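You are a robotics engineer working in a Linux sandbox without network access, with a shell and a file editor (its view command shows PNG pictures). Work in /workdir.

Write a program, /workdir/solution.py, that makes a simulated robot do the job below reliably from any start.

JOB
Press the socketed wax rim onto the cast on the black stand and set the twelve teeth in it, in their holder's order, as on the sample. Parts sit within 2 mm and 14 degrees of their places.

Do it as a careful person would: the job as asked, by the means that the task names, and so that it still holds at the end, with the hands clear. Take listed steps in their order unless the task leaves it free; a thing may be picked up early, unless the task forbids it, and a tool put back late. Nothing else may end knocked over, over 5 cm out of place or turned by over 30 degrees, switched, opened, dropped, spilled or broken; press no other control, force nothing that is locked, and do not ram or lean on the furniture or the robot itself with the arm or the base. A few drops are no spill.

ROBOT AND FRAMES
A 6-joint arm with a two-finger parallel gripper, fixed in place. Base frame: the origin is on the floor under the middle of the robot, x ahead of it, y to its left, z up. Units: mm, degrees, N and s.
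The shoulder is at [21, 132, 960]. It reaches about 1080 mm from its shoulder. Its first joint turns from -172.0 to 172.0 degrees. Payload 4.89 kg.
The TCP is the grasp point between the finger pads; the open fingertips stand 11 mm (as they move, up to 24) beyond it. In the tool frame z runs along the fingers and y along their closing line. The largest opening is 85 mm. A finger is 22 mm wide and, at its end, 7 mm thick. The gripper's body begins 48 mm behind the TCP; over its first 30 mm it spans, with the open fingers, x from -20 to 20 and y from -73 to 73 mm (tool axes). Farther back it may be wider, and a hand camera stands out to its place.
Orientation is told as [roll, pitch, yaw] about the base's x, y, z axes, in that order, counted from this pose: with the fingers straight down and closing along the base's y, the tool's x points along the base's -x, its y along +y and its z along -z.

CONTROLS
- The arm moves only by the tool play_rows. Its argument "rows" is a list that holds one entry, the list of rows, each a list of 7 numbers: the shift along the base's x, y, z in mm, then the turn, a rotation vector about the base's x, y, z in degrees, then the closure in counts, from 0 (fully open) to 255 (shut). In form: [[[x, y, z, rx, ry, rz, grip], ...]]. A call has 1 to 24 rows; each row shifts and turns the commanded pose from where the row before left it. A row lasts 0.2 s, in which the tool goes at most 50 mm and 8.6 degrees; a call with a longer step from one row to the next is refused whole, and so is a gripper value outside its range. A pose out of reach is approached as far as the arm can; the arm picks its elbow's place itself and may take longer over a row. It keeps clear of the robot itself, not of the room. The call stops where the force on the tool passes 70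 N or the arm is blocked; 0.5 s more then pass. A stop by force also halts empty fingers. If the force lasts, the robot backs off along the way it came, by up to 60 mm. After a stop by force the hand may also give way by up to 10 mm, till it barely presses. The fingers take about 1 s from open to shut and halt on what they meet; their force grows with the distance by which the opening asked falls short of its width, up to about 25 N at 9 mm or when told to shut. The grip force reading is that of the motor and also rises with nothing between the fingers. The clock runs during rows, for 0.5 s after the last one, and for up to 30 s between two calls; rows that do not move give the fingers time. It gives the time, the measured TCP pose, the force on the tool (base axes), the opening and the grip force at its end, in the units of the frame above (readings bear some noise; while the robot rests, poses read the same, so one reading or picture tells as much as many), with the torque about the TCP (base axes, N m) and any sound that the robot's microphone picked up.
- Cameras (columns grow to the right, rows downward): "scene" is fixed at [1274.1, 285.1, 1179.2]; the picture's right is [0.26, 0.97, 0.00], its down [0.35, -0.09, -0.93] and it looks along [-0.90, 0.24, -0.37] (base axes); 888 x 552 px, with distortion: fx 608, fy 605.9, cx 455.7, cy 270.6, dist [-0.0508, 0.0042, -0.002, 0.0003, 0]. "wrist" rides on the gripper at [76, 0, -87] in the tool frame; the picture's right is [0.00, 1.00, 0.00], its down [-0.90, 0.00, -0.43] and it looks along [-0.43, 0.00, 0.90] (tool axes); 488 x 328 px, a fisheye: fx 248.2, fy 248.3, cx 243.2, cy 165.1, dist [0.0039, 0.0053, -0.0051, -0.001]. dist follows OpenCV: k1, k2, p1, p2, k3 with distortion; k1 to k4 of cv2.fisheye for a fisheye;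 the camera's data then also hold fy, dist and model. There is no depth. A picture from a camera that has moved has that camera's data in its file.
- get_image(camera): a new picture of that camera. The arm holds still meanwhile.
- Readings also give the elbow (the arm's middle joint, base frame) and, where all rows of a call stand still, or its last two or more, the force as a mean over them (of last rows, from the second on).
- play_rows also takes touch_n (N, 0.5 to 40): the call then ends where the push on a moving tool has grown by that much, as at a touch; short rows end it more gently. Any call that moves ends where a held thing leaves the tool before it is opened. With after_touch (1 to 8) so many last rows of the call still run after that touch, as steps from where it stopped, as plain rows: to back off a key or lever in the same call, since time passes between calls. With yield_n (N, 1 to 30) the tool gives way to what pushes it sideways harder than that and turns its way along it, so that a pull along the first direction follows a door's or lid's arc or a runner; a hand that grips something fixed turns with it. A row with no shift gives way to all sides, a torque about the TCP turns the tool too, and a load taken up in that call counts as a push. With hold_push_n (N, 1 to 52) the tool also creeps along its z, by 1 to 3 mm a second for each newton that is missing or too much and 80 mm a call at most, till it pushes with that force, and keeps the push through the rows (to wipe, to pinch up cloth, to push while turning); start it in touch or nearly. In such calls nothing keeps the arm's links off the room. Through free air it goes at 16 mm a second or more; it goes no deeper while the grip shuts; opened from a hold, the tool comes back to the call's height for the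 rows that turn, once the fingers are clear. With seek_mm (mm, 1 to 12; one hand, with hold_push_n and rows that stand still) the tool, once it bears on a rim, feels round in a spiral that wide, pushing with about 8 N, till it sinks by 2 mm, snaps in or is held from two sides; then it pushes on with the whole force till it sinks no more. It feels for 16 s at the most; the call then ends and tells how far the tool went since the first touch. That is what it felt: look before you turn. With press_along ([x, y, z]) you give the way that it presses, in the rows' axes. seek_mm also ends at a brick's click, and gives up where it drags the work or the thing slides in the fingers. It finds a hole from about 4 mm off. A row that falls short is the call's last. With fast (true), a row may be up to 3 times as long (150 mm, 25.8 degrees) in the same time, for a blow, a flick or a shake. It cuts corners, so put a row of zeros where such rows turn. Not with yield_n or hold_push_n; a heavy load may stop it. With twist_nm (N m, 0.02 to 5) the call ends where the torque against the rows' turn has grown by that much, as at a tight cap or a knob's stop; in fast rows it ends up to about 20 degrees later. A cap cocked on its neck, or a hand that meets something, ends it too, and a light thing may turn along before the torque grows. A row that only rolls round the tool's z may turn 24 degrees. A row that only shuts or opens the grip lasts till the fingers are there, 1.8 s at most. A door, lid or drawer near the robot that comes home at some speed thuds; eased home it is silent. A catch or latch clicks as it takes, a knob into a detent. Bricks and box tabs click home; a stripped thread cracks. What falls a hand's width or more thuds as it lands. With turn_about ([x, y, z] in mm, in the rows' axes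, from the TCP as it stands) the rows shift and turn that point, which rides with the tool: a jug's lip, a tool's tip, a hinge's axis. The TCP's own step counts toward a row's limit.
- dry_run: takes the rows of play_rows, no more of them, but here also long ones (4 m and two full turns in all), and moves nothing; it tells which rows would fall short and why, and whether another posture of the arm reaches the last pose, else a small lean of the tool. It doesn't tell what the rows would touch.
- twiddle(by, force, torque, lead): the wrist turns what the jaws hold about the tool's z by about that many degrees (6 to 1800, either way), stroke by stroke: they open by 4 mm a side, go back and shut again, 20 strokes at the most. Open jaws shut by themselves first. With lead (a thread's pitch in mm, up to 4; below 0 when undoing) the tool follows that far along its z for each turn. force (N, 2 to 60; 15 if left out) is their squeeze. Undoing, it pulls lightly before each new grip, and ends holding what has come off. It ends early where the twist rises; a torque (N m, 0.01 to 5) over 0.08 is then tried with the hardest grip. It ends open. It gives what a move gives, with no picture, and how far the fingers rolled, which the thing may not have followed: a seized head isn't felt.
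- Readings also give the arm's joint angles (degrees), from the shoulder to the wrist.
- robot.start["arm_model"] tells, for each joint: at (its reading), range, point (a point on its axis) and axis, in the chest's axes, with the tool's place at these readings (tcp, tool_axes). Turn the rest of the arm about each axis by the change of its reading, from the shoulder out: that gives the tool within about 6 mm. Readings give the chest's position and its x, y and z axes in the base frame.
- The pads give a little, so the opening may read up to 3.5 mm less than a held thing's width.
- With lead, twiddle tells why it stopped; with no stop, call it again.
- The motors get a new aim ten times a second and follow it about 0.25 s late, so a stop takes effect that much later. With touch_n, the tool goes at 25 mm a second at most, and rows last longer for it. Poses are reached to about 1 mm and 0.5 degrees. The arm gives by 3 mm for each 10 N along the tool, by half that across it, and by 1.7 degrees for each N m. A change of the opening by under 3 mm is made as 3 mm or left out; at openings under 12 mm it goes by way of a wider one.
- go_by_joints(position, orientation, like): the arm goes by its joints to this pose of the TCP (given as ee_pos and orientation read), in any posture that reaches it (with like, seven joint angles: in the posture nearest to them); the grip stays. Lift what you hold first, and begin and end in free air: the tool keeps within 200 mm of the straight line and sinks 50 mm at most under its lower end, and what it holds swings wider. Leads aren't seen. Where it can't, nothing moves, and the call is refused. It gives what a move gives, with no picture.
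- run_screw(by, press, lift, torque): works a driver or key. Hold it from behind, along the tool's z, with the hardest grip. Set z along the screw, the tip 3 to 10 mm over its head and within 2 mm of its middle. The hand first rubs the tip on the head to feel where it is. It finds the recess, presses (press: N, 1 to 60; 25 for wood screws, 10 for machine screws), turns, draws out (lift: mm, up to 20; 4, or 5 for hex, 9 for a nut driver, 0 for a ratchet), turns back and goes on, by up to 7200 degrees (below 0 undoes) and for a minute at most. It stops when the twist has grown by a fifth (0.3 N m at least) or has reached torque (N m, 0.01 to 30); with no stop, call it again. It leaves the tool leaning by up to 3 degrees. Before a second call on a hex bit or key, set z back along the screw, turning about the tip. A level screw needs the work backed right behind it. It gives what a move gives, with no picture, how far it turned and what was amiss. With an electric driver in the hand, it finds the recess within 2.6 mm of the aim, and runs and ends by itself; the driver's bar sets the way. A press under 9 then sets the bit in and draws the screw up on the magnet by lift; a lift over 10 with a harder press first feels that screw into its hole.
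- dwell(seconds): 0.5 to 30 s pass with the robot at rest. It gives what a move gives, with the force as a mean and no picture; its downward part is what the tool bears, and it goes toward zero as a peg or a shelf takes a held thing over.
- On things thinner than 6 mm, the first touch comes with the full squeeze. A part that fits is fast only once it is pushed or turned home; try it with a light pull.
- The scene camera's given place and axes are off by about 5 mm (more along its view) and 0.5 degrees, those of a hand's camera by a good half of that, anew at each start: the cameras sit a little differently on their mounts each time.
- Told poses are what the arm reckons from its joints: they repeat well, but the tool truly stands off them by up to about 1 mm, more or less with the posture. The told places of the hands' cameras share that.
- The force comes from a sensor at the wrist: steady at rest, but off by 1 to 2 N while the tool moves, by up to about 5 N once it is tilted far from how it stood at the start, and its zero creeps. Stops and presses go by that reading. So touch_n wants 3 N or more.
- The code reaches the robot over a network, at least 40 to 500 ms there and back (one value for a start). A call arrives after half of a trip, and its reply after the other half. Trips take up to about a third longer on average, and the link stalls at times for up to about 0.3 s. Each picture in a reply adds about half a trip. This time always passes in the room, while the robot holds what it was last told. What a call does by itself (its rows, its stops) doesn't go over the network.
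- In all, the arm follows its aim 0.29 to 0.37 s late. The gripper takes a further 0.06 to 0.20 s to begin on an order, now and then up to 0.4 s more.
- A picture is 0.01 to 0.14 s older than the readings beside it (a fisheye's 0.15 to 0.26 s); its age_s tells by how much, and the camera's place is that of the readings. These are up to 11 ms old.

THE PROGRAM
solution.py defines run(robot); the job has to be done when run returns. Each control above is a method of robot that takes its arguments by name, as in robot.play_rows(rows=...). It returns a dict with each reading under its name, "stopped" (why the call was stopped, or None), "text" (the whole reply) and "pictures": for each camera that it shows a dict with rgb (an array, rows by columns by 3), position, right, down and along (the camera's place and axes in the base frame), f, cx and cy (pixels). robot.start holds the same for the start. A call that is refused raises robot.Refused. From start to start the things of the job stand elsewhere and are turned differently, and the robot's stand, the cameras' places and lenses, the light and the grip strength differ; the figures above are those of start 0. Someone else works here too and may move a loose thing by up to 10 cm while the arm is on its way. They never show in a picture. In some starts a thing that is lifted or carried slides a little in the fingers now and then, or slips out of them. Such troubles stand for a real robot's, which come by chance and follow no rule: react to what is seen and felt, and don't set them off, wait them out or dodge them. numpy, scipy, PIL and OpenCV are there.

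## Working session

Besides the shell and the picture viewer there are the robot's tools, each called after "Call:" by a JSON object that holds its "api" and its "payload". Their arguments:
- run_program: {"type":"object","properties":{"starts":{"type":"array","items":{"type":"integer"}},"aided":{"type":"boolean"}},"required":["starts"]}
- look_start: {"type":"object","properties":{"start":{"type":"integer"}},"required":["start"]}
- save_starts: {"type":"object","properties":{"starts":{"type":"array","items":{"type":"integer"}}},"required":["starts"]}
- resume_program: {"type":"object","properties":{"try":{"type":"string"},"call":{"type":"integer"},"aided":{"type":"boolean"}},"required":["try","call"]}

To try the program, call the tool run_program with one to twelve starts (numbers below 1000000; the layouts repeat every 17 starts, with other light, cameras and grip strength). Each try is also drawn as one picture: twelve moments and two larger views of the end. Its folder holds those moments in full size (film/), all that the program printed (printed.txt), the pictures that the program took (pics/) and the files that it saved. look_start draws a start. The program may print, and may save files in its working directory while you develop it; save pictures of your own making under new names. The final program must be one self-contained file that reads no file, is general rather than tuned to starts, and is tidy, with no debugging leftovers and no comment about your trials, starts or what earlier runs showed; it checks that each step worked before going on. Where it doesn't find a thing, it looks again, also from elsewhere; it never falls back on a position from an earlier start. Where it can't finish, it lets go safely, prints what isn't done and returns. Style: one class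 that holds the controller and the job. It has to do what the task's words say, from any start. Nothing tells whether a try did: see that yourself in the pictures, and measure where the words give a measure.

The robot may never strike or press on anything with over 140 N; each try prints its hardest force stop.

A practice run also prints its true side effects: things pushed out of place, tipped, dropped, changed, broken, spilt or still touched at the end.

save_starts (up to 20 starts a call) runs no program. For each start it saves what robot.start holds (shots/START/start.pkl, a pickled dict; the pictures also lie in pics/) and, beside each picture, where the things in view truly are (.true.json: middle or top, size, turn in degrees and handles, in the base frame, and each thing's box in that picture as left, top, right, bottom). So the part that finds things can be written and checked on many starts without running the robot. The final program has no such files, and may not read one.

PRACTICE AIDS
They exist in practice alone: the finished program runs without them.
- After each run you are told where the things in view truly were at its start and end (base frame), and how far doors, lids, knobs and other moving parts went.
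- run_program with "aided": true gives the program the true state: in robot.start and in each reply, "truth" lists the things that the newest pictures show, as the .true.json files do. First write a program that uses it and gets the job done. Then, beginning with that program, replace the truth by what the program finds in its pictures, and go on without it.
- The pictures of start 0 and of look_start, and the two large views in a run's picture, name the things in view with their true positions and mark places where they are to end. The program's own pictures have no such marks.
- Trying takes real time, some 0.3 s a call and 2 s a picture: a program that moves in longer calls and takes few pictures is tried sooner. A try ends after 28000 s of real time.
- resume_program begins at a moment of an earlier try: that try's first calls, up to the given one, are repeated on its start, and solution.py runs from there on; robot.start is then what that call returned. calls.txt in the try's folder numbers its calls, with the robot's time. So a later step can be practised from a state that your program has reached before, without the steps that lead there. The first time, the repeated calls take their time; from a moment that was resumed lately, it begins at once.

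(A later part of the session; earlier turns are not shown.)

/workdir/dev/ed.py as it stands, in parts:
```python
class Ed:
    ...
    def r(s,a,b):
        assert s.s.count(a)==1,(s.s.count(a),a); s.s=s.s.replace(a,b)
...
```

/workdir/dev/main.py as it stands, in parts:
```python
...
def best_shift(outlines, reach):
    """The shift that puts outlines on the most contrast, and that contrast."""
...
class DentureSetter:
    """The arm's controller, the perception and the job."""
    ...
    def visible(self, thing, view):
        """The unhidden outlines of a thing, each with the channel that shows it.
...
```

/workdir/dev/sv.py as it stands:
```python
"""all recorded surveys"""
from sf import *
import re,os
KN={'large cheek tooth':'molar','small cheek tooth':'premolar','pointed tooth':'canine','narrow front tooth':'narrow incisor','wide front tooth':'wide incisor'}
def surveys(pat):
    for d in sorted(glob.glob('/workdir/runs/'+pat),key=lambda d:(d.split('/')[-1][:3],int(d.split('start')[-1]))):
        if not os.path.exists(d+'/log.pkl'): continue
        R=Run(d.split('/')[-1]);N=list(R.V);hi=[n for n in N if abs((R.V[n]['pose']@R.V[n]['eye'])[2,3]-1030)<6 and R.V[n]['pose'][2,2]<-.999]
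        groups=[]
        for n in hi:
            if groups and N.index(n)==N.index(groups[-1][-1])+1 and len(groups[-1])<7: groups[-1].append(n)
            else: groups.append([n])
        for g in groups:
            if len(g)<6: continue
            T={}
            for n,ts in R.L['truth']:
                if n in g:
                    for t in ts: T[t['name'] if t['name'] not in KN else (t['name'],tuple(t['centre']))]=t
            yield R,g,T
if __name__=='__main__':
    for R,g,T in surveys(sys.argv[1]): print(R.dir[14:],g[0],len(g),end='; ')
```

```bash
cd /workdir/dev && sed -n 960,1490p main.py
```

```text
        for guess in guesses:
            lean = 0.5 if tilt(guess.pose) < 45 else 4
            guess.misfit = self.fit(guess, views, (2, 2, 2, lean, lean, 15))
        return self.distinct(guesses, 2)

    def inspect(self, tooth):
        """Look at a tooth from several sides until its kind and pose are plain."""
        self.chart(without=tooth)
        point, taken, views, best = self.middle(tooth), [], [], []
        for count in range(1, 7):
            if not self.viewpoint(point, taken, CLOSE):
                break
            views.append(self.look_at(point, taken))
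            if count < 3:
                continue
            best = self.recognise(views, point, TEETH)
            if not best:
                if count > 3:
                    break
                continue
            point = self.middle(best[0])
            if best[0].misfit < 0.3 and best[-1].misfit > 1.15 * best[0].misfit + 0.02:
                break
        if best and best[0].misfit < 0.5:
            tooth.kind, tooth.pose = best[0].kind, best[0].pose
        else:
            self.forget(tooth)

    def sort_teeth(self):
        """Inspect the specks, likeliest first, until all teeth are known."""
        for shift in (None, 20, -35):
            if shift is not None:
                self.spot_teeth(self.survey(shift))
            for tooth in [tooth for tooth in self.loose if tooth.kind is None]:
                if sum(t.kind is not None for t in self.loose) + len(self.seated) < len(SOCKETS):
                    self.inspect(tooth)
                else:
                    self.forget(tooth)
            if len(self.loose) + len(self.seated) >= len(SOCKETS):
                return

    def forget(self, tooth):
        self.loose = [other for other in self.loose if other is not tooth]

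    def measure(self, thing, count, calibrate=False):
        """Measure the cast or the rim from above and from several sides."""
        self.chart()
        point = place(thing.pose, (0, 0, 58 if thing.kind == "cast" else 3))
        taken = []
        views = [self.look_at(point, taken, OVERHEAD)]
        self.find_yaw(thing, views[0])
        point[:2] = thing.pose[:2, 3]
        if calibrate:
            yaw = taken[0] + 180
            poses = [self.aim(point, yaw + d, 0, 82, 140) for d in (0, 25, -25, 50, -50, 90, -90)]
            for pose in [pose for pose in poses if self.reaches(pose)][:1]:
                self.travel(pose)
                views.append(self.look())
        while len(views) < count:
            views.append(self.look_at(point, taken, ASLANT))
        eye = self.eye
        misfit = self.fit(thing, views, LEVEL, 24, calibrate=calibrate)
        if thing is self.rim and not self.rim_laid and misfit > 0.3:
            self.fit(thing, views, FREE, 8)
            misfit = self.fit(thing, views, FREE, 4)
        if misfit > 0.55:
            self.eye = eye
            raise RuntimeError(f"the {thing.kind} could not be measured")
        self.calibrated |= calibrate

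    def confirm(self, thing, spread=SLIDING):
        """Check with one picture that a thing is where it was, and refine that."""
        before = thing.pose
        if (self.fit(thing, [self.look()], spread, 6) > 0.62
                or norm(thing.pose[:3, 3] - before[:3, 3]) > 3):
            thing.pose = before
            raise RuntimeError(f"the {thing.kind} is not where it was")

    def take_stock(self, shift):
        """Find everything anew."""
        views = self.survey(shift)
        if self.holder is None:
            self.square_bench(views)
        self.map_ground(views)
        in_hand = self.held and self.held is self.rim
        if not in_hand:
            self.rim = self.spot_rim(views)
        if not in_hand and self.on_stand(self.rim):
            self.follow_rim()
            self.measure(self.rim, 3)
            self.follow_rim()
        else:
            if self.rim_fast:
                raise RuntimeError("the rim was not found on the stand")
            self.rim_laid = False
            self.cast = self.spot_cast(views)
            self.measure(self.cast, 5, calibrate=not self.calibrated)
            self.bench[2, 3] = self.cast.pose[2, 3]
            if not in_hand:
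                self.rim = self.spot_rim(views)
        self.map_ground(views)
        self.spot_teeth(views)
        self.chart()

    def on_stand(self, thing):
        return thing.pose[2, 3] > self.bench[2, 3] + 33

    def follow_rim(self):
        """The cast cannot be seen under the rim, so its place is the rim's."""
        under = frame((*self.rim.pose[:2, 3], self.bench[2, 3]), heading(self.rim.pose[:3, 0]))
        self.cast = SimpleNamespace(kind="cast", pose=under)

    # ----------------------------------------------------------- handling

    def take(self, thing, grasp):
        """Pick a thing up, and see how it sits in the fingers."""
        self.forget(thing)
        relative = inv(thing.pose) @ grasp.pose
        self.travel(moved(grasp.pose, 20 * UP), grasp.opening)
        self.confirm(thing, SLIDING if thing is self.rim else (*SLIDING[:5], 0.5))
        goal = thing.pose @ relative
        self.trim(moved(goal, 14 * UP))
        if self.glide(moved(goal, 2 * UP), 3, touch_n=3):
            self.trim(moved(goal, 2 * UP))
            self.feel_down(self.tool[2, 3] - goal[2, 3] + (4 if grasp.low else 0))
        if self.tool[2, 3] > goal[2, 3] + 1.8:
            raise RuntimeError(f"the fingers met something beside the {thing.kind}")
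        self.jaws(grasp.widths[0] - (3.4 if thing is self.rim else 4.2))
        if not grasp.widths[0] - 1.3 < self.state["grip_width"] < grasp.widths[1] + 1.5:
            self.let_go()
            raise RuntimeError(f"the {thing.kind} was not gripped as planned")
        self.held, self.hold = thing, inv(self.tool) @ thing.pose
        self.hold[1, 3] -= (inv(self.tool) @ goal)[1, 3]
        self.rise(20)
        if grasp.square:
            self.check_hold(self.look())

    def check_hold(self, view):
        """Measure the held thing; a tooth counts as slid only if that is plain."""
        thing, axes = self.held, self.tool[:3, :3]
        if thing is self.rim:
            if self.fit(thing, [view], (2, 1, 2, 3, 3, 3), 8, axes) > 0.75:
                raise RuntimeError("the rim does not sit well in the fingers")
        else:
            before = thing.pose
            unmoved = self.fit(thing, [view], (0.2, 0.3, 0.2, 1.2, 0.4, 0.3), 1, axes)
            thing.pose = before
            if self.fit(thing, [view], (1, 0.3, 1, 1.2, 4, 0.5), 8, axes) > min(0.35, unmoved - 0.2):
                thing.pose = before
        self.hold = inv(self.tool) @ thing.pose

    def let_go(self, gap=4):
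        self.held = None
        self.jaws(self.state["grip_width"] + gap)
        self.rise(22)

    def free_places(self):
        """The most open places on the bench, in front of the holder."""
        space = cv2.distanceTransform((self.maps[0] < 1).astype(np.uint8), cv2.DIST_L2, 3)
        stand = self.cells(self.cast.pose[:3, 3])
        cells = np.array(list(product(range(-280, 101, 10), range(-170, -59, 10)))) + MAP
        places = []
        for cell in sorted(cells, key=lambda c: norm(c - stand) / 20 - min(space[c[1], c[0]], 70)):
            if all(norm(cell - other) > 50 for other in places):
                places.append(cell)
        return [place(self.bench, (*(cell - MAP), 0)) for cell in places[:4]]

    def resting_places(self, thing, tool):
        """Poses of a thing put down in the open, and of the tool that holds it."""
        level = moved(thing.pose, turn=swing(thing.pose[:3, 2], UP) * (tilt(thing.pose) < 45))
        for spot, yaw in product(self.free_places(), sorted(range(-150, 181, 30), key=abs)):
            pose = moved(level, turn=yaw * UP)
            points = place(pose, corners(thing.kind))
            pose = moved(pose, spot - (*points[:, :2].mean(0), points[:, 2].min()))
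            holding = pose @ inv(thing.pose) @ tool
            if self.reaches(holding, 22):
                yield pose, holding

    def set_down(self, pose):
        """Put the held thing down; a tooth is then to be inspected again."""
        self.travel(moved(pose @ inv(self.hold), 12 * UP))
        if not self.feel_down(22) or self.held.pose[2, 3] > pose[2, 3] + 7:
            raise RuntimeError(f"the {self.held.kind} could not be put down")
        if self.held is not self.rim:
            self.loose.append(self.speck(self.middle(self.held)))
        self.let_go(6)

    def put_aside(self):
        self.chart()
        places = list(self.resting_places(self.held, self.tool))
        if not places:
            raise RuntimeError(f"there is no free place for the {self.held.kind}")
        self.set_down(max(places, key=lambda poses: min(
            -1, self.room(poses[1], self.opening + 10, self.maps[-1])))[0])

    # ------------------------------------------------------------ the rim

    @property
    def seat(self):
        return moved(self.cast.pose, SEAT_HEIGHT * UP)

    def rim_grasp(self, seat):
        """A grip on the rim's wall: squeezed across the arch it would crack."""
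        options = []
        for angle, flip in product((1.12, -1.12, 0.9, -0.9), (0, 180)):
            (point,), (out,) = arch(np.array([angle]))
            relative = frame(point + (TIP - 5) * UP, heading(out) + 90 + flip) @ DOWN
            pose = self.rim.pose @ relative
            free = sum(self.room(pose, 20, heights) > 1 for heights in self.maps)
            if free and self.reaches(pose, 25) and self.reaches(seat @ relative, 30):
                turns = sum(abs(self.posture(p).last) for p in (pose, seat @ relative))
                options.append((turns / 400 - free - abs(angle), pose))
        if not options:
            raise RuntimeError("there is no room to grip the rim")
        pose = min(options, key=lambda option: option[0])[1]
        return SimpleNamespace(pose=pose, opening=20, widths=(12, 12), low=False, square=True)

    def lay_rim(self):
        """Lay the rim on the ridge; from a wrong place on the stand it is first taken off."""
        self.measure(self.rim, 3)
        self.chart(without=self.rim)
        if self.on_stand(self.rim):
            self.take(self.rim, self.rim_grasp(self.rim.pose))
            self.put_aside()
            raise RuntimeError("the rim had to be taken off the stand")
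        self.take(self.rim, self.rim_grasp(self.seat))
        goal = self.seat @ inv(self.hold)
        self.travel(moved(goal, 35 * UP - 70 * goal[:3, 0]))
        self.confirm(self.cast)
        self.travel(moved(self.seat @ inv(self.hold), 20 * UP))
        self.check_hold(self.look())
        self.trim(moved(self.seat @ inv(self.hold), 11 * UP))
        self.snapped = False
        if not self.feel_down(15) or self.rim.pose[2, 3] > self.seat[2, 3] + 5:
            raise RuntimeError("the rim did not come down on the ridge")
        self.let_go(7)
        self.rim_laid = True
        self.measure(self.rim, 2)
        if (norm(self.rim.pose[:3, 3] - self.seat[:3, 3]) > 4
                or norm(turn_between(self.rim.pose, self.seat)) > 7):
            self.rim_laid = self.snapped
            raise RuntimeError("the rim does not lie on the ridge")

    def press_rim(self):
        """Press on both sides of the arch, harder and harder, till it snaps."""
        poses = [self.rim.pose @ frame((0, 1, TIP), yaw) @ DOWN for yaw in (90, -90)]
        self.travel(moved(min(poses, key=lambda pose: abs(self.posture(pose).last)), 10 * UP), 33)
        if not self.feel_down(16, 1.5):
            raise RuntimeError("the rim was not felt on the cast")
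        for force in (10, 16, 22, 29, 36, 43, 50):
            done = self.snapped
            self.play([self.row()] * 8, hold_push_n=force)
            if done:
                break
        self.play([self.row(4 * UP)] * int(force / 8 + 1))
        self.rise(20)

    def rim_holds(self):
        """Try the rim with a light pull."""
        grasp = self.rim_grasp(self.rim.pose)
        self.travel(moved(grasp.pose, 12 * UP), grasp.opening)
        self.trim(grasp.pose)
        self.jaws(grasp.widths[0] - 3.4)
        before = self.tool[2, 3]
        self.play([self.row(0.5 * UP)] * 4 + [self.row()] * 2, touch_n=3)
        lifted = self.tool[2, 3] - before
        self.play([self.row(-lifted * UP)])
        self.let_go(7)
        return lifted < 1

    def seat_rim(self):
        if not self.rim_laid:
            self.lay_rim()
        self.press_rim()
        self.measure(self.rim, 7, calibrate=True)
        self.chart(without=self.rim)
        if not self.snapped and not self.rim_holds():
            self.rim_laid = False
            raise RuntimeError("the rim did not go home")
        self.rim_fast = True
        self.bench[2, 3] = self.rim.pose[2, 3] - SEAT_HEIGHT
        self.follow_rim()

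    # ---------------------------------------------------------- the teeth

    def grasp(self, tooth, bearing, offset, slant=0, lean=0):
        """A grip on a tooth's widest part, closing along a bearing, if there is room.

        The offset is the tooth's place along the pads' end; the slant turns
        the tool about the closing line and the lean tips it toward the robot.
        """
        standing = tilt(tooth.pose) < 45
        closing = frame(yaw=bearing)[:3, 0]
        spans = [place(tooth.pose, corners(tooth.kind)) @ frame(yaw=bearing + skew)[:3, 0]
                 for skew in range(-36, 37, 12)]
        width, least = np.ptp(spans[3]), min(map(np.ptp, spans))
        height = widest(tooth.kind, closing @ tooth.pose[:3, :2]) - 1.2
        contact = place(tooth.pose, height * UP)
        contact += closing * (spans[3].min() + width / 2 - contact @ closing)
        depth, shallowest = (height - 5.2, abs(slant) / 20) if standing else (4.5, 1.3)
        pose = frame(contact - depth * UP, bearing - 90, slant) @ DOWN @ frame((-offset, 0, -TIP))
        if standing and tilt(tooth.pose) > 3:
            pose = moved(pose, turn=swing(UP, tooth.pose[:3, 2]), about=contact)
        pose = moved(pose, turn=lean * unit(np.cross(contact - self.base, UP)), about=contact)
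        if not self.reaches(pose, 22):
            return None
        options = []
        for (risk, heights), gap in product(zip((3, 1, 0), self.maps), (7, 4)):
            lift = max(0, 0.3 - self.room(pose, width + gap, heights))
            if depth - lift >= shallowest:
                options.append(SimpleNamespace(
                    pose=moved(pose, lift * UP), opening=width + gap, widths=(least, width),
                    low=not standing and lift > 0, square=True,
                    cost=risk + (gap < 7) + 1.5 * lift + lean / 2))
        return min(options, key=lambda option: option.cost, default=None)

    def plan_setting(self, tooth, index):
        """Grip a standing tooth so that the pads overhang empty sockets only."""
        options = []
        for side, offset in product((1, -1), (8.3, -8.3)):
            grasp = self.grasp(tooth, heading(side * tooth.pose[:3, 1]), offset)
            goal = socket_pose(index) @ (HALF_TURN if side * offset > 0 else np.eye(4))
            if grasp and self.reaches(self.rim.pose @ goal @ inv(tooth.pose) @ grasp.pose, 20):
                options.append(SimpleNamespace(tooth=tooth, grasp=grasp, goal=goal, inserts=True,
                                               cost=grasp.cost + 2.5 * (offset < 0)))
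        return min(options, key=lambda option: option.cost, default=None)

    def plan_raising(self, tooth, index):
        """Grip a lying tooth aslant with the pads' corners, so as to stand it up.

        The other corners then hang lowest, so the best place for it is the
        edge of the holder's base.
        """
        rests = [self.holder @ frame((x, -20, 8), yaw)
                 for x, yaw in product(np.linspace(-126, 126, 13), range(0, 360, 30))]
        rests += [frame(spot, yaw) for spot, yaw in product(self.free_places(), range(0, 360, 30))]
        options = []
        for side, slant in product((90, -90), (-44, -38, 44, 50, 56, 62)):
            grasp = self.grasp(tooth, heading(tooth.pose[:3, 2]) + side, -11 * np.sign(slant), slant)
            if not grasp or grasp.pose[:3, 2] @ tooth.pose[:3, 2] > 0:
                continue
            for goal in rests:
                pose = goal @ inv(tooth.pose) @ grasp.pose
                near, wide = (self.room(pose, grasp.widths[1] + 6, heights) for heights in self.maps[1:])
                if near > -2 and wide > -4 and self.reaches(pose, 22):
                    cost = grasp.cost + abs(slant - 48) / 20 - 2 * min(near - 1.5, 0) - min(wide - 3, 0) / 2
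                    options.append(SimpleNamespace(tooth=tooth, grasp=grasp, goal=goal,
                                                   inserts=False, cost=20 + cost))
        for option in sorted(options, key=lambda option: option.cost):
            there = SimpleNamespace(kind=tooth.kind, pose=option.goal)
            if self.above(place(option.goal, ring(0, 2, 2)), self.maps[-1]).min() > -1:
                setting = self.plan_setting(there, index)
                if setting and setting.grasp.cost < 2:
                    return option
        return None

    def plan(self, tooth, index):
        planner = self.plan_setting if tilt(tooth.pose) < 45 else self.plan_raising
        return planner(tooth, index)

    def rough_grasps(self, tooth, lean):
        """The best grips that do for carrying a tooth a short way."""
        standing = tilt(tooth.pose) < 45
        along = heading(tooth.pose[:3, 0 if standing else 2])
        styles = [(offset, 0) for offset in (0, 5, -5, 8, -8, 10.5, -10.5)]
        styles += [(-11 * np.sign(slant), slant) for slant in (20, -20, 40, -40)]
        grasps = []
        for turn, (offset, slant) in product(range(0, 360, 10), styles):
            grasp = self.grasp(tooth, along + turn, offset, slant, lean, 8.7)
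            if grasp:
                lengthwise = not standing and abs(wrap(2 * turn)) < 90
                grasp.cost += (abs(wrap(4 * turn)) / 30 + 3 * lengthwise + abs(slant) / 20
                               + (offset / 8) ** 2)
                grasp.square = False
                grasps.append(grasp)
        return sorted(grasps, key=lambda grasp: grasp.cost)[:4]

    def plan_moving(self, tooth, index):
        """Carry a tooth that is hard to get at to a place where it is easy."""
        for lean in (0, 5, 12, 22):
            for grasp in self.rough_grasps(tooth, lean):
                options = []
                for goal, pose in self.resting_places(tooth, grasp.pose):
                    if len(options) < 6 and self.room(pose, grasp.opening, self.maps[-1]) > -2:
                        sequel = self.plan(SimpleNamespace(kind=tooth.kind, pose=goal), index)
                        options += [(sequel.cost, goal)] if sequel else []
                if options:
                    goal = min(options, key=lambda option: option[0])[1]
                    return SimpleNamespace(tooth=tooth, grasp=grasp, goal=goal, inserts=False,
                                           cost=40 + grasp.cost)
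        return None

    def line_up(self, goal):
        """Bring the held tooth to a pose in the rim's frame, by eye.

        The arm shifts in steps of about a mm, so the last bit is made by
        tipping the tool, which swings the peg by much less.
        """
        for _ in range(7):
            view = self.look()
            if self.held.pose[2, 3] > self.rim.pose[2, 3] + 10:
                self.check_hold(view)
            if self.fit(self.rim, [view], SLIDING, 6) > 0.6:
                raise RuntimeError("the rim is not where it was")
            peg, wanted = self.held.pose, self.rim.pose @ goal
            shift, turn = wanted[:3, 3] - peg[:3, 3], turn_between(peg, wanted)
            if norm(turn) > 3.5:
                self.glide(moved(self.tool, shift, turn, peg[:3, 3]), 4, touch_n=3)
            elif norm(shift[:2]) > 0.75 or abs(shift[2]) > 1:
                self.glide(moved(self.tool, shift), 4, touch_n=3)
            elif norm(shift[:2]) > 0.22:
                drop = self.tool[2, 3] - peg[2, 3]
                self.play([self.row(turn=np.degrees(np.cross(shift, UP) / drop)), self.row()])
            else:
                return

    def insert(self, goal):
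        """Lower the held tooth to a pose in the rim's frame and let it go."""
        hover = moved(goal, (SOCKET_DEPTH + 2) * UP)
        self.travel(moved(self.rim.pose @ hover @ inv(self.hold), 13 * UP))
        for dx, dy in ((0, 0), (0, 0), (0.4, 0), (-0.4, 0), (0, 0.4), (0, -0.4), (0.9, 0), (-0.9, 0)):
            self.line_up(hover @ frame((dx, dy, 0)))
            rim_top = self.rim.pose[2, 3]
            self.feel_down(self.held.pose[2, 3] - rim_top + SOCKET_DEPTH + 2.5, 0.7)
            if rim_top - self.held.pose[2, 3] > SOCKET_DEPTH - 2.5:
                self.let_go()
                return
            self.play([self.row(3 * UP), self.row()])
        raise RuntimeError(f"the {self.held.kind} did not go into its socket")

    def sits_well(self, tooth, index):
        seat = self.rim.pose @ socket_pose(index)
        return (tooth.kind == SOCKETS[index][0] and tooth_angle(tooth.pose, seat) < 11
                and norm(self.middle(tooth) - place(seat, 8 * UP)) < 1.5)

    def check_socket(self, tooth, index):
        """Look from two sides at a tooth that was let go in a socket."""
        self.chart()
        taken = []
        views = [self.look_at(place(tooth.pose, 12 * UP), taken) for _ in range(2)]
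        if self.fit(self.rim, views, SLIDING, 6) > 0.6:
            raise RuntimeError("the rim is not where it was")
        tooth.pose = self.rim.pose @ socket_pose(index)
        if self.fit(tooth, views, (1, 1, 2, 4, 4, 3), 4) > 0.55:
            tooth = self.speck(self.middle(tooth))
        self.loose.append(tooth)

    def choose(self, index):
        """The handiest plan to bring a tooth nearer to a socket."""
        kind = SOCKETS[index][0]
        teeth = [tooth for tooth in self.loose if tooth.kind == kind]
        teeth = [tooth for tooth in teeth if self.on_stand(tooth)] or teeth
        if not teeth:
            raise RuntimeError(f"no loose {kind} was found")
        in_the_way = [other for other in self.loose if any(
            0 < norm(self.middle(other) - self.middle(tooth)) < 35 for tooth in teeth)]
        for planner, group in ((self.plan, teeth), (self.plan_moving, teeth),
                               (self.plan_moving, in_the_way)):
            plans = []
            for tooth in group:
                self.chart(without=tooth)
                plans.append(planner(tooth, index))
            if any(plans):
                return min(filter(None, plans), key=lambda plan: plan.cost)
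        raise RuntimeError(f"there is no room to grip the {kind}")

    def set_tooth(self, index):
        for _ in range(8):
            if any(tooth.kind is None for tooth in self.loose):
                self.sort_teeth()
            for tooth in self.loose:
                if self.sits_well(tooth, index):
                    self.seated[index] = inv(self.rim.pose) @ tooth.pose
                    self.forget(tooth)
                    return
            plan = self.choose(index)
            self.chart(without=plan.tooth)
            self.take(plan.tooth, plan.grasp)
            if plan.inserts:
                self.insert(plan.goal)
                self.check_socket(plan.tooth, index)
            else:
                self.set_down(plan.goal)
        raise RuntimeError(f"the {SOCKETS[index][0]} does not sit in its socket")

    # ------------------------------------------------------------ the job

    def attempt(self, step, *arguments):
        """Run a step; after a mishap take stock and try it again."""
        for shift in (0, 0, 35, -35, 15, -15):
            try:
                if not self.sure:
                    self.take_stock(shift)
                    self.sure = True
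                if self.held:
                    self.put_aside()
                step(*arguments)
                return True
            except (RuntimeError, self.robot.Refused) as trouble:
                print(f"Trouble: {trouble}.")
                self.sure = False
        return False

    def withdraw(self):
        self.chart()
        if self.held:
            self.put_aside()
        spot = place(self.bench, (0, -150, 0))
        self.travel(self.aim(spot, heading(self.bench[:3, 1]), 0, 90, 280))

    def run(self):
        try:
            self.find_bench()
            if self.attempt(self.seat_rim):
                for index in range(len(SOCKETS)):
                    self.attempt(self.set_tooth, index)
            self.withdraw()
        except (RuntimeError, self.robot.Refused) as trouble:
            print(f"Gave up: {trouble}.")
        missing = [] if self.rim_fast else ["the rim"]
        missing += [f"tooth {n}" for i, n in enumerate(NUMBERS) if i not in self.seated]
        print("Not done: " + ", ".join(missing) if missing else "The rim and all teeth are set.")


def run(robot):
    DentureSetter(robot).run()
```

```bash
cd /workdir/dev && cat hooks.py; cat mk.sh; cat tr.sh; cat ed.py; cat t9.py
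```

```text
# ---- development hooks
import copy, pickle, time, functools, traceback
np.set_printoptions(suppress=True, precision=2, linewidth=200)
LOG = dict(views=[], fits=[], truth=[], snaps=[]); DEPTH = [0]; CALLS = [0]; TR = open('trace.txt', 'w')
def P(pose): return f"{pose[:3,3].round(2)} yaw {heading(pose[:3,0]):.1f} tilt {tilt(pose):.1f}"
def show(a):
    if isinstance(a, SimpleNamespace):
        if hasattr(a, 'kind'): return f"<{a.kind} {P(a.pose)}" + (f" m={a.misfit:.2f}" if hasattr(a, 'misfit') else '') + ">"
        if hasattr(a, 'inserts'): return f"<plan {show(a.tooth)} cost {a.cost:.1f} goal {P(a.goal)}>"
        if hasattr(a, 'n'): return f"v{a.n}"
        if hasattr(a, 'opening'): return f"<grasp {P(a.pose@DOWN)} op {a.opening:.1f} cost {getattr(a,'cost',0):.1f}>"
    if isinstance(a, np.ndarray) and a.shape == (4, 4): return P(a)
    if isinstance(a, np.ndarray) and a.size > 6: return '..'
    if isinstance(a, (list, tuple)): return '(' + ','.join(map(show, a)) + ')'
    if isinstance(a, dict): return '{}'
    if isinstance(a, float): return f"{a:.2f}"
    return str(a)
def T(*a): print(f"{CALLS[0]:4d}" + ' ' * DEPTH[0], *a, file=TR, flush=True)
def trace(name):
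    f = getattr(DentureSetter, name)
    @functools.wraps(f)
    def g(self, *a, **k):
        T(name, *map(show, a)); DEPTH[0] += 1
        if name in ('choose', 'take', 'take_stock'): snap(self, (name, *a))
        try:
            r = f(self, *a, **k)
            if r is not None: T('->', show(r))
            return r
        except RuntimeError as e:
            T('!!', e); raise
        finally: DEPTH[0] -= 1
    setattr(DentureSetter, name, g)
def snap(self, a): LOG['snaps'].append(copy.deepcopy((CALLS[0], a, {k: v for k, v in vars(self).items() if k not in ('robot', 'maps', 'ground', 'state')}, {k: v for k, v in self.state.items() if k not in ('pictures', 'truth')})))
for n in '''find_bench take_stock inspect recognise measure confirm take let_go set_down lay_rim press_rim rim_holds seat_rim move_to_open line_up
 insert check_socket choose set_tooth put_aside feel_down nudge check_all sort_teeth'''.split():
    if hasattr(DentureSetter, n): trace(n)
_fit, _look = DentureSetter.fit, DentureSetter.look
def fit(self, thing, views, *a, **k):
    import sys
    before, eye = thing.pose.copy(), self.eye.copy(); r = _fit(self, thing, views, *a, **k)
    if sys._getframe(1).f_code.co_name not in ('<lambda>', 'recognise'):
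        LOG['fits'].append(dict(kind=thing.kind, before=before, pose=thing.pose.copy(), views=[v.n for v in views], a=a, k=k, misfit=r, eye0=eye, eye=self.eye.copy(),
            seated=dict(self.seated), held=copy.deepcopy(self.held) if self.held is not thing else None, rim=self.rim.pose.copy(), fast=self.rim_fast))
        T(f"fit#{len(LOG['fits'])-1}", show(thing), show(views), f"misfit {r:.2f} d {thing.pose[:3,3]-before[:3,3]} {turn_between(before, thing.pose).round(1)}", self.eye[:3, 3] if k.get('calibrate') else '')
    return r
def look(self):
    v = _look(self); v.n = CALLS[0]
    LOG['views'].append(dict(n=v.n, pose=v.pose, opening=v.opening, white=self.white, eye=self.eye.copy())); return v
DentureSetter.fit, DentureSetter.look = fit, look
class Spy:
    def __init__(s, r): s.r = r; s.start = r.start; s.Refused = r.Refused
    def __getattr__(s, n):
        def g(**k):
            CALLS[0] += 1; r = getattr(s.r, n)(**k)
            if r.get('truth') and n == 'get_image': LOG['truth'].append((CALLS[0], r['truth']))
            heard = [l for l in r['text'].splitlines() if l.startswith('heard')]
            if n == 'play_rows' and (r['stopped'] or heard or len(k['rows'][0]) == 1 or 'hold_push_n' in k):
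                T('  ~', (r['stopped'] or '')[:60], heard or '', r['ee_pos'], 'F', r['ft_force'], 'w', r['grip_width'], r['finger_force'])
            return r
        return g
def run(robot):
    D = DentureSetter(Spy(robot)); t0 = time.process_time()
    try: D.run()
    except Exception: traceback.print_exc(); T(traceback.format_exc())
    LOG.update(start={k: v for k, v in robot.start.items()}, bench=D.bench, ground=D.ground.astype(np.uint8))
    pickle.dump(LOG, open('log.pkl', 'wb'))
    print('calls', CALLS[0], 'clock', D.state['clock'], 'cpu', round(time.process_time() - t0))
#!/bin/sh
cd /workdir/dev && cat main.py hooks.py "$@" > ../solution.py && python -c "import ast;ast.parse(open('../solution.py').read())"
#!/bin/sh
# troubles with context: tr.sh run [lines] [max]
grep -B${2:-2} -E '!! ' /workdir/runs/$1/trace.txt | grep -vE '^--' | awk '!(/!!/ && prev~/!!/){print} {prev=$0}' | cut -c1-165 | head -${3:-30}
class Ed:
    def __init__(s): s.s=open('/workdir/dev/main.py').read()
    def r(s,a,b):
        assert s.s.count(a)==1,(s.s.count(a),a); s.s=s.s.replace(a,b)
    def f(s,name,new):
        import re
        m=re.search(r'^( *)(@\w+.*\n *)?def '+name+r'\(',s.s,re.M); ind=m.group(1)
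        e=re.compile(r'\n\n+(?= {0,%d}\S)'%len(ind)).search(s.s,m.end())
        s.s=s.s[:m.start()]+new.strip('\n')+s.s[e.start():] if new else s.s[:m.start()]+s.s[e.end():]
    def __enter__(s): return s
    def __exit__(s,t,*a):
        if t is None: compile(s.s,'m','exec'); open('/workdir/dev/main.py','w').write(s.s)
"""planner dry run on recorded scenes"""
from sv import *
import time
def play(D,verbose=True):
    out=[]
    for index in range(12):
        for k in range(6):
            t=time.time()
            try: p=D.choose(index)
            except RuntimeError as e:
                out.append(f'{index}:!!{e}');bad=[x for x in D.loose if x.kind==SOCKETS[index][0]];out.append(str([((D.cells(D.middle(x))-MAP).round(),round(tilt(x.pose))) for x in bad]));break
            D.chart(without=p.tooth)
            if p.inserts:
                if p.cost>0: out.append(f'{index}:set{p.cost:.1f}')
                D.seated[index]=p.goal;D.forget(p.tooth);break
            q=p.goal@inv(p.tooth.pose)@p.grasp.pose
            out.append(f"{index}:{'raise' if p.cost<40 else 'move'}{p.cost%20:.1f}(sl{tilt(p.grasp.pose@DOWN):.0f}/{tilt(q@DOWN):.0f} at{(D.cells(p.goal[:3,3])-MAP).round().astype(int)} room{D.room(q,p.grasp.opening,D.maps[1]):.1f} {time.time()-t:.0f}s)")
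            p.tooth.pose=p.goal
    return out
def scene(s):
    R=Run(f'01[78]_start{s}');n,a=R.snap(-1);D=R.D;e=D.eye;w=D.white;g=list(R.V)[1:8];V=[R.view(n) for n in g];D.eye=e;r=D.rim;D.rim_laid=False;D.rim=D.spot_rim(V);D.map_ground(V);D.rim=r;D.R=R;D.V=V;return D
if __name__=='__main__':
  for s in range(17):
    if s not in (5,6,10): print(s,*play(scene(s)),flush=True)
```

```bash
cd /workdir/dev && python - <<'E'
from ed import Ed
with Ed() as e:
    e.r("offset, slant, lean, 8.7)","offset, slant, lean)")
    e.r("(offset / 8) ** 2","(offset / 7) ** 4")
    e.r("""            if score > 0.22:
                return SimpleNamespace(kind="rim\"""","""            if score > (0.15 if self.rim_fast else 0.22):
                return SimpleNamespace(kind="rim\"""")
    e.r("""        trials.sort(key=lambda trial: -best_shift(self.visible(trial, view), 24)[1])
""","""        trials.sort(key=lambda trial: -best_shift(self.visible(trial, view), 24)[1])
""")
    e.r("""    ticks = np.arange(-reach, reach + 1)
    shifts =""","""    if not reach or not outlines:
        return np.zeros(2), 0
    ticks = np.arange(-reach, reach + 1)
    shifts =""")
    e.r("best_shift(outlines, jump)[0] if jump and outlines else np.zeros(2)","best_shift(outlines, jump)[0]")
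E
cat >> hooks.py <<'E'
MAXT = [5]
_take_stock = DentureSetter.take_stock
def take_stock(self, shift):
    self.nstock = getattr(self, 'nstock', 0) + 1
    if self.nstock > MAXT[0] + 1 or CALLS[0] > 1500: raise KeyError('dev abort')
    return _take_stock(self, shift)
DentureSetter.take_stock = take_stock
E
nproc; time python t9.py; ./mk.sh
```

```text
2
0 5:move2.6(sl0/0 at[-121 -111] room0.0 4s) 5:raise3.8(sl62/33 at[-130  -21] room5.5 0s) 5:set0.1 6:move4.7(sl0/0 at[-121 -110] room0.2 2s) 6:raise3.8(sl62/34 at[-130  -21] room5.4 0s) 6:set0.1 7:move0.0(sl0/0 at[-130 -110] room5.1 0s) 11:move9.1(sl20/20 at[-110 -160] room5.2 0s)
1 4:set1.0 6:move5.9(sl0/0 at[-103 -116] room0.4 2s) 6:raise3.5(sl62/33 at[-128  -19] room7.0 0s) 6:set2.6 7:move4.5(sl0/0 at[ -93 -124] room0.2 2s) 7:raise5.6(sl62/39 at[-128  -19] room3.3 0s) 7:set0.2 11:set0.1
2 7:move5.2(sl0/0 at[-235  -84] room0.2 2s) 7:raise4.7(sl62/32 at[  1 -21] room2.9 0s) 7:set0.2 8:move7.1(sl20/20 at[-230 -160] room5.2 0s)
3 6:set1.0 7:move3.3(sl0/0 at[-172 -170] room0.3 2s) 7:raise5.6(sl62/39 at[-126  -25] room3.2 0s) 7:set0.2 10:set1.0
4 0:set2.5 1:set2.5 7:move6.1(sl0/0 at[-185  -64] room0.4 2s) 7:raise5.6(sl62/38 at[-121  -16] room3.6 0s) 7:set0.2 9:set4.3 10:move12.2(sl0/0 at[-133 -102] room0.2 1s) 10:raise2.8(sl62/18 at[-100  -16] room4.3 0s) 10:set0.1
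7 2:set2.5 6:raise4.4(sl62/33 at[-124  -20] room5.4 0s) 6:set0.1 7:move3.7(sl0/0 at[ -93 -156] room0.6 3s) 7:raise5.0(sl62/34 at[-124  -20] room4.1 0s) 7:set2.7 8:set0.2 9:set4.1 10:set4.2 11:set2.5
8 1:set2.5 2:set2.5 3:set2.5 7:raise4.6(sl62/34 at[-123  -10] room4.1 0s) 7:set0.2 11:!!no loose molar was found []
9 7:move5.1(sl0/0 at[-133 -153] room0.3 2s) 7:raise4.3(sl62/27 at[-124  -24] room3.0 0s) 10:set4.0
11 6:move4.7(sl0/0 at[-170 -150] room8.1 0s) 7:move3.6(sl0/0 at[-163 -154] room0.5 2s) 7:raise4.8(sl62/33 at[-122  -18] room4.2 0s) 7:set0.2 8:move0.0(sl0/0 at[-170 -150] room5.1 0s) 9:move0.0(sl0/0 at[-170 -150] room5.1 1s) 10:move2.6(sl0/0 at[-170 -150] room5.1 0s) 11:set4.0
12 1:set2.5 2:set2.5 7:move3.3(sl0/0 at[-182 -118] room0.2 2s) 7:raise5.5(sl62/38 at[-126  -21] room3.3 0s) 7:set0.2 10:set4.3
13 6:set1.0 7:move6.0(sl0/0 at[-177 -135] room0.4 2s) 7:raise4.9(sl62/34 at[-127  -22] room4.1 0s) 7:set0.2 10:set2.0
14 5:set0.1 6:move6.6(sl0/0 at[-162  -88] room0.4 1s) 6:raise3.7(sl62/33 at[-125  -17] room5.6 0s) 6:set0.1 7:move4.8(sl0/0 at[-164  -85] room0.5 2s) 7:raise5.5(sl62/38 at[-125  -17] room3.2 0s) 7:set2.7 8:set1.0
15 6:move2.3(sl0/0 at[-190 -160] room5.1 0s) 7:move3.4(sl0/0 at[-182 -161] room0.5 2s) 7:raise4.8(sl62/34 at[-130  -28] room4.1 0s) 7:set0.2
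16 2:set2.5 3:set2.5 7:move3.1(sl0/0 at[-163  -86] room0.3 2s) 7:raise4.8(sl62/34 at[-132  -21] room4.1 0s) 7:set0.2 8:move9.1(sl0/0 at[-176  -83] room0.6 2s) 8:raise2.7(sl62/23 at[120 -22] room3.7 0s) 8:set0.1
real	1m1.747s
user	1m2.441s
sys	0m1.627s
```

Call:
{"api": "run_program", "payload": {"starts": [0,4,1,10], "aided": true}}

```text
start 0: the program ran to its end; ended at 2074 s after 903 calls; force stops 0; side effects: none; picture: runs/021_start0/film.png
truly, at the start (base frame, mm): cast stand middle [643.0, 477.0, 809.0], turned -180.0 degrees; large cheek tooth middle [670.0, 571.0, 795.0], turned 156.0 degrees; small cheek tooth middle [519.0, 483.0, 787.0], turned -21.0 degrees; small cheek tooth middle [840.0, 414.0, 787.0], turned -148.0 degrees; pointed tooth middle [847.0, 454.0, 788.0], turned -178.0 degrees; narrow front tooth middle [717.0, 536.0, 795.0], turned -163.0 degrees; wide front tooth middle [627.0, 668.0, 783.0], turned 137.0 degrees; wide front tooth middle [593.0, 651.0, 783.0], turned 97.0 degrees; narrow front tooth middle [835.0, 383.0, 787.0], turned 121.0 degrees; pointed tooth middle [506.0, 508.0, 788.0], turned 2.0 degrees; small cheek tooth middle [699.0, 416.0, 787.0], turned 128.0 degrees; small cheek tooth middle [752.0, 491.0, 795.0], turned 172.0 degrees; large cheek tooth middle [844.0, 494.0, 787.0], turned -87.0 degrees; socketed wax rim middle [543.0, 550.0, 788.0], turned -37.0 degrees; sample denture middle [746.0, 364.0, 803.0], turned -49.0 degrees
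truly, at the end (base frame, mm): cast stand middle [643.0, 477.0, 809.0], turned -180.0 degrees; large cheek tooth middle [619.0, 464.0, 847.0], turned 80.0 degrees; small cheek tooth middle [664.0, 473.0, 847.0], turned 105.0 degrees; small cheek tooth middle [621.0, 473.0, 847.0], turned -105.0 degrees; pointed tooth middle [658.0, 488.0, 849.0], turned 118.0 degrees; narrow front tooth middle [654.0, 494.0, 848.0], turned -49.0 degrees; wide front tooth middle [638.0, 499.0, 848.0], turned 25.0 degrees; wide front tooth middle [647.0, 499.0, 848.0], turned -25.0 degrees; narrow front tooth middle [632.0, 494.0, 848.0], turned 48.0 degrees; pointed tooth middle [627.0, 488.0, 849.0], turned -120.0 degrees; small cheek tooth middle [662.0, 480.0, 847.0], turned -65.0 degrees; small cheek tooth middle [624.0, 480.0, 847.0], turned 69.0 degrees; large cheek tooth middle [666.0, 464.0, 847.0], turned 101.0 degrees; socketed wax rim middle [643.0, 479.0, 838.0], turned 180.0 degrees; tooth holder middle [721.0, 552.0, 786.0], turned -45.0 degrees; sample denture middle [746.0, 364.0, 803.0], turned -49.0 degrees
truly, parts that move: kitchen scale tare button slides from 0 (shut) to 2 (open) mm: -0 at the start, -0 to -0 on the way, -0 at the end
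Trouble: the narrow incisor slipped out of the fingers.
Trouble: the wide incisor slipped out of the fingers.
Trouble: the wide incisor slipped out of the fingers.
Trouble: the wide incisor slipped out of the fingers.
The rim and all teeth are set.
calls 903 clock 2073.3 cpu 73

start 4: the program ran to its end; ended at 1204 s after 626 calls; force stops 0; side effects: none; picture: runs/021_start4/film.png
truly, at the start (base frame, mm): cast stand middle [599.0, 506.0, 809.0], turned -47.0 degrees; large cheek tooth middle [508.0, 539.0, 787.0], turned 144.0 degrees; small cheek tooth middle [503.0, 643.0, 787.0], turned 40.0 degrees; small cheek tooth middle [540.0, 680.0, 787.0], turned 71.0 degrees; pointed tooth middle [788.0, 456.0, 788.0], turned 69.0 degrees; wide front tooth middle [502.0, 571.0, 788.0], turned -19.0 degrees; wide front tooth middle [543.0, 573.0, 788.0], turned 89.0 degrees; pointed tooth middle [455.0, 603.0, 788.0], turned 145.0 degrees; small cheek tooth middle [792.0, 548.0, 787.0], turned 60.0 degrees; small cheek tooth middle [608.0, 626.0, 783.0], turned 123.0 degrees; large cheek tooth middle [806.0, 436.0, 787.0], turned 66.0 degrees; socketed wax rim middle [408.0, 644.0, 788.0], turned -49.0 degrees
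truly, at the end (base frame, mm): cast stand middle [599.0, 506.0, 809.0], turned -47.0 degrees; small cheek tooth middle [610.0, 490.0, 847.0], turned 23.0 degrees; small cheek tooth middle [616.0, 493.0, 847.0], turned 27.0 degrees; pointed tooth middle [602.0, 487.0, 849.0], turned 14.0 degrees; narrow front tooth middle [470.0, 623.0, 783.0], turned -122.0 degrees; wide front tooth middle [579.0, 494.0, 848.0], turned -72.0 degrees; wide front tooth middle [586.0, 487.0, 848.0], turned 157.0 degrees; narrow front tooth middle [594.0, 486.0, 848.0], turned -176.0 degrees; pointed tooth middle [462.0, 601.0, 784.0], turned 65.0 degrees; small cheek tooth middle [792.0, 548.0, 787.0], turned 60.0 degrees; small cheek tooth middle [608.0, 626.0, 783.0], turned 123.0 degrees; large cheek tooth middle [624.0, 498.0, 847.0], turned 33.0 degrees; socketed wax rim middle [597.0, 504.0, 838.0], turned -46.0 degrees; tall snuffing thimble middle [629.0, 757.0, 797.0], turned -45.0 degrees; tooth holder middle [693.0, 584.0, 786.0], turned -44.0 degrees; hot rim plate middle [603.0, 839.0, 789.0], turned -42.0 degrees
truly, parts that move: curing box door turns from 0 (shut) to 115 (open) degrees: 0 at the start, 0 to 0 on the way, 0 at the end; start button slides from 0 (shut) to 3 (open) mm: -0 at the start, -0 to -0 on the way, -0 at the end; top drawer slides from 0 (shut) to 320 (open) mm: 0 at the start, 0 to 0 on the way, 0 at the end; kitchen scale tare button slides from 0 (shut) to 2 (open) mm: -0 at the start, -0 to -0 on the way, -0 at the end; lathe switch turns from 0 (shut) to 44 (open) degrees: -0 at the start, -0 to -0 on the way, -0 at the end; tooth box lid turns from 0 (shut) to 170 (open) degrees: -0 at the start, -0 to -0 on the way, -0 at the end; middle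 drawer slides from 0 (shut) to 320 (open) mm: 0 at the start, 0 to 0 on the way, 0 at the end
Trouble: the rim slipped out of the fingers.
Trouble: the narrow incisor slipped out of the fingers.
Trouble: the narrow incisor was not gripped as planned.
Trouble: the narrow incisor slipped out of the fingers.
Trouble: the narrow incisor was not gripped as planned.
Trouble: the narrow incisor was not gripped as planned.
Traceback (most recent call last):
  File "solution.py", line 1552, in run
    try: D.run()
         ~~~~~^^
  File "solution.py", line 1477, in run
    self.attempt(self.set_tooth, index)
    ~~~~~~~~~~~~^^^^^^^^^^^^^^^^^^^^^^^
  File "solution.py", line 1454, in attempt
    self.take_stock(shift)
    ~~~~~~~~~~~~~~~^^^^^^^
  File "solution.py", line 1561, in take_stock
    if self.nstock > MAXT[0] + 1 or CALLS[0] > 1500: raise KeyError('dev abort')
                                                     ^^^^^^^^^^^^^^^^^^^^^^^^^^^
KeyError: 'dev abort'
calls 626 clock 1203.7 cpu 56

start 1: the program ran to its end; ended at 1297 s after 680 calls; force stops 0; side effects: none; picture: runs/021_start1/film.png
truly, at the start (base frame, mm): cast stand middle [536.0, 386.0, 809.0], turned 53.0 degrees; large cheek tooth middle [556.0, 544.0, 795.0], turned 2.0 degrees; small cheek tooth middle [539.0, 485.0, 787.0], turned -60.0 degrees; small cheek tooth middle [377.0, 514.0, 787.0], turned 16.0 degrees; pointed tooth middle [403.0, 548.0, 788.0], turned -131.0 degrees; wide front tooth middle [708.0, 367.0, 783.0], turned -104.0 degrees; wide front tooth middle [440.0, 640.0, 788.0], turned -118.0 degrees; pointed tooth middle [439.0, 429.0, 788.0], turned 147.0 degrees; small cheek tooth middle [533.0, 520.0, 787.0], turned 137.0 degrees; small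 cheek tooth middle [563.0, 463.0, 787.0], turned 119.0 degrees; large cheek tooth middle [752.0, 408.0, 787.0], turned 26.0 degrees; socketed wax rim middle [466.0, 507.0, 788.0], turned 128.0 degrees; tall snuffing thimble middle [559.0, 686.0, 797.0], turned -45.0 degrees; hot rim plate middle [533.0, 768.0, 789.0], turned -42.0 degrees; tooth holder middle [615.0, 516.0, 786.0], turned -45.0 degrees
truly, at the end (base frame, mm): cast stand middle [536.0, 386.0, 809.0], turned 53.0 degrees; large cheek tooth middle [539.0, 412.0, 847.0], turned -47.0 degrees; small cheek tooth middle [520.0, 371.0, 847.0], turned -21.0 degrees; small cheek tooth middle [528.0, 369.0, 847.0], turned 164.0 degrees; pointed tooth middle [554.0, 392.0, 849.0], turned 115.0 degrees; narrow front tooth middle [543.0, 367.0, 848.0], turned -175.0 degrees; wide front tooth middle [551.0, 369.0, 848.0], turned 30.0 degrees; wide front tooth middle [557.0, 376.0, 848.0], turned 78.0 degrees; narrow front tooth middle [556.0, 385.0, 848.0], turned 102.0 degrees; pointed tooth middle [535.0, 367.0, 849.0], turned 176.0 degrees; small cheek tooth middle [546.0, 405.0, 847.0], turned -51.0 degrees; small cheek tooth middle [550.0, 400.0, 847.0], turned -58.0 degrees; large cheek tooth middle [512.0, 375.0, 847.0], turned 154.0 degrees; socketed wax rim middle [538.0, 385.0, 838.0], turned 54.0 degrees; tooth holder middle [615.0, 516.0, 786.0], turned -45.0 degrees; sample denture middle [640.0, 329.0, 803.0], turned -49.0 degrees
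truly, parts that move: kitchen scale tare button slides from 0 (shut) to 2 (open) mm: -0 at the start, -0 to -0 on the way, -0 at the end
Trouble: the premolar is not where it was.
The rim and all teeth are set.
calls 680 clock 1296.5 cpu 33

start 10: the program ran to its end; ended at 1476 s after 742 calls; force stops 0; side effects: none; picture: runs/021_start10/film.png
truly, at the start (base frame, mm): cast stand middle [562.0, 481.0, 809.0], turned -40.0 degrees; large cheek tooth middle [565.0, 374.0, 787.0], turned 72.0 degrees; small cheek tooth middle [595.0, 566.0, 784.0], turned 11.0 degrees; small cheek tooth middle [582.0, 601.0, 795.0], turned 121.0 degrees; pointed tooth middle [481.0, 597.0, 788.0], turned -123.0 degrees; narrow front tooth middle [635.0, 513.0, 783.0], turned 76.0 degrees; wide front tooth middle [686.0, 490.0, 796.0], turned -35.0 degrees; wide front tooth middle [636.0, 441.0, 783.0], turned 66.0 degrees; narrow front tooth middle [495.0, 514.0, 787.0], turned 2.0 degrees; pointed tooth middle [613.0, 537.0, 783.0], turned 65.0 degrees; small cheek tooth middle [613.0, 644.0, 787.0], turned 110.0 degrees; small cheek tooth middle [435.0, 611.0, 787.0], turned -156.0 degrees; large cheek tooth middle [439.0, 515.0, 787.0], turned 151.0 degrees; socketed wax rim middle [426.0, 694.0, 788.0], turned -57.0 degrees; sample denture middle [675.0, 364.0, 803.0], turned -49.0 degrees
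truly, at the end (base frame, mm): cast stand middle [562.0, 481.0, 809.0], turned -40.0 degrees; large cheek tooth middle [588.0, 476.0, 847.0], turned -140.0 degrees; small cheek tooth middle [547.0, 497.0, 847.0], turned -114.0 degrees; small cheek tooth middle [581.0, 470.0, 847.0], turned 36.0 degrees; pointed tooth middle [567.0, 462.0, 849.0], turned 21.0 degrees; narrow front tooth middle [542.0, 475.0, 848.0], turned 92.0 degrees; wide front tooth middle [551.0, 461.0, 848.0], turned -16.0 degrees; wide front tooth middle [544.0, 467.0, 848.0], turned 116.0 degrees; narrow front tooth middle [560.0, 460.0, 848.0], turned 9.0 degrees; pointed tooth middle [542.0, 483.0, 849.0], turned -100.0 degrees; small cheek tooth middle [545.0, 491.0, 847.0], turned 72.0 degrees; small cheek tooth middle [574.0, 466.0, 847.0], turned -151.0 degrees; large cheek tooth middle [551.0, 506.0, 847.0], turned 61.0 degrees; socketed wax rim middle [560.0, 479.0, 838.0], turned -39.0 degrees; tooth holder middle [678.0, 524.0, 786.0], turned -45.0 degrees; sample denture middle [675.0, 364.0, 803.0], turned -49.0 degrees
truly, parts that move: kitchen scale tare button slides from 0 (shut) to 2 (open) mm: -0 at the start, -0 to -0 on the way, -0 at the end
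Trouble: the premolar was not gripped as planned.
The rim and all teeth are set.
calls 742 clock 1476.2 cpu 42
```

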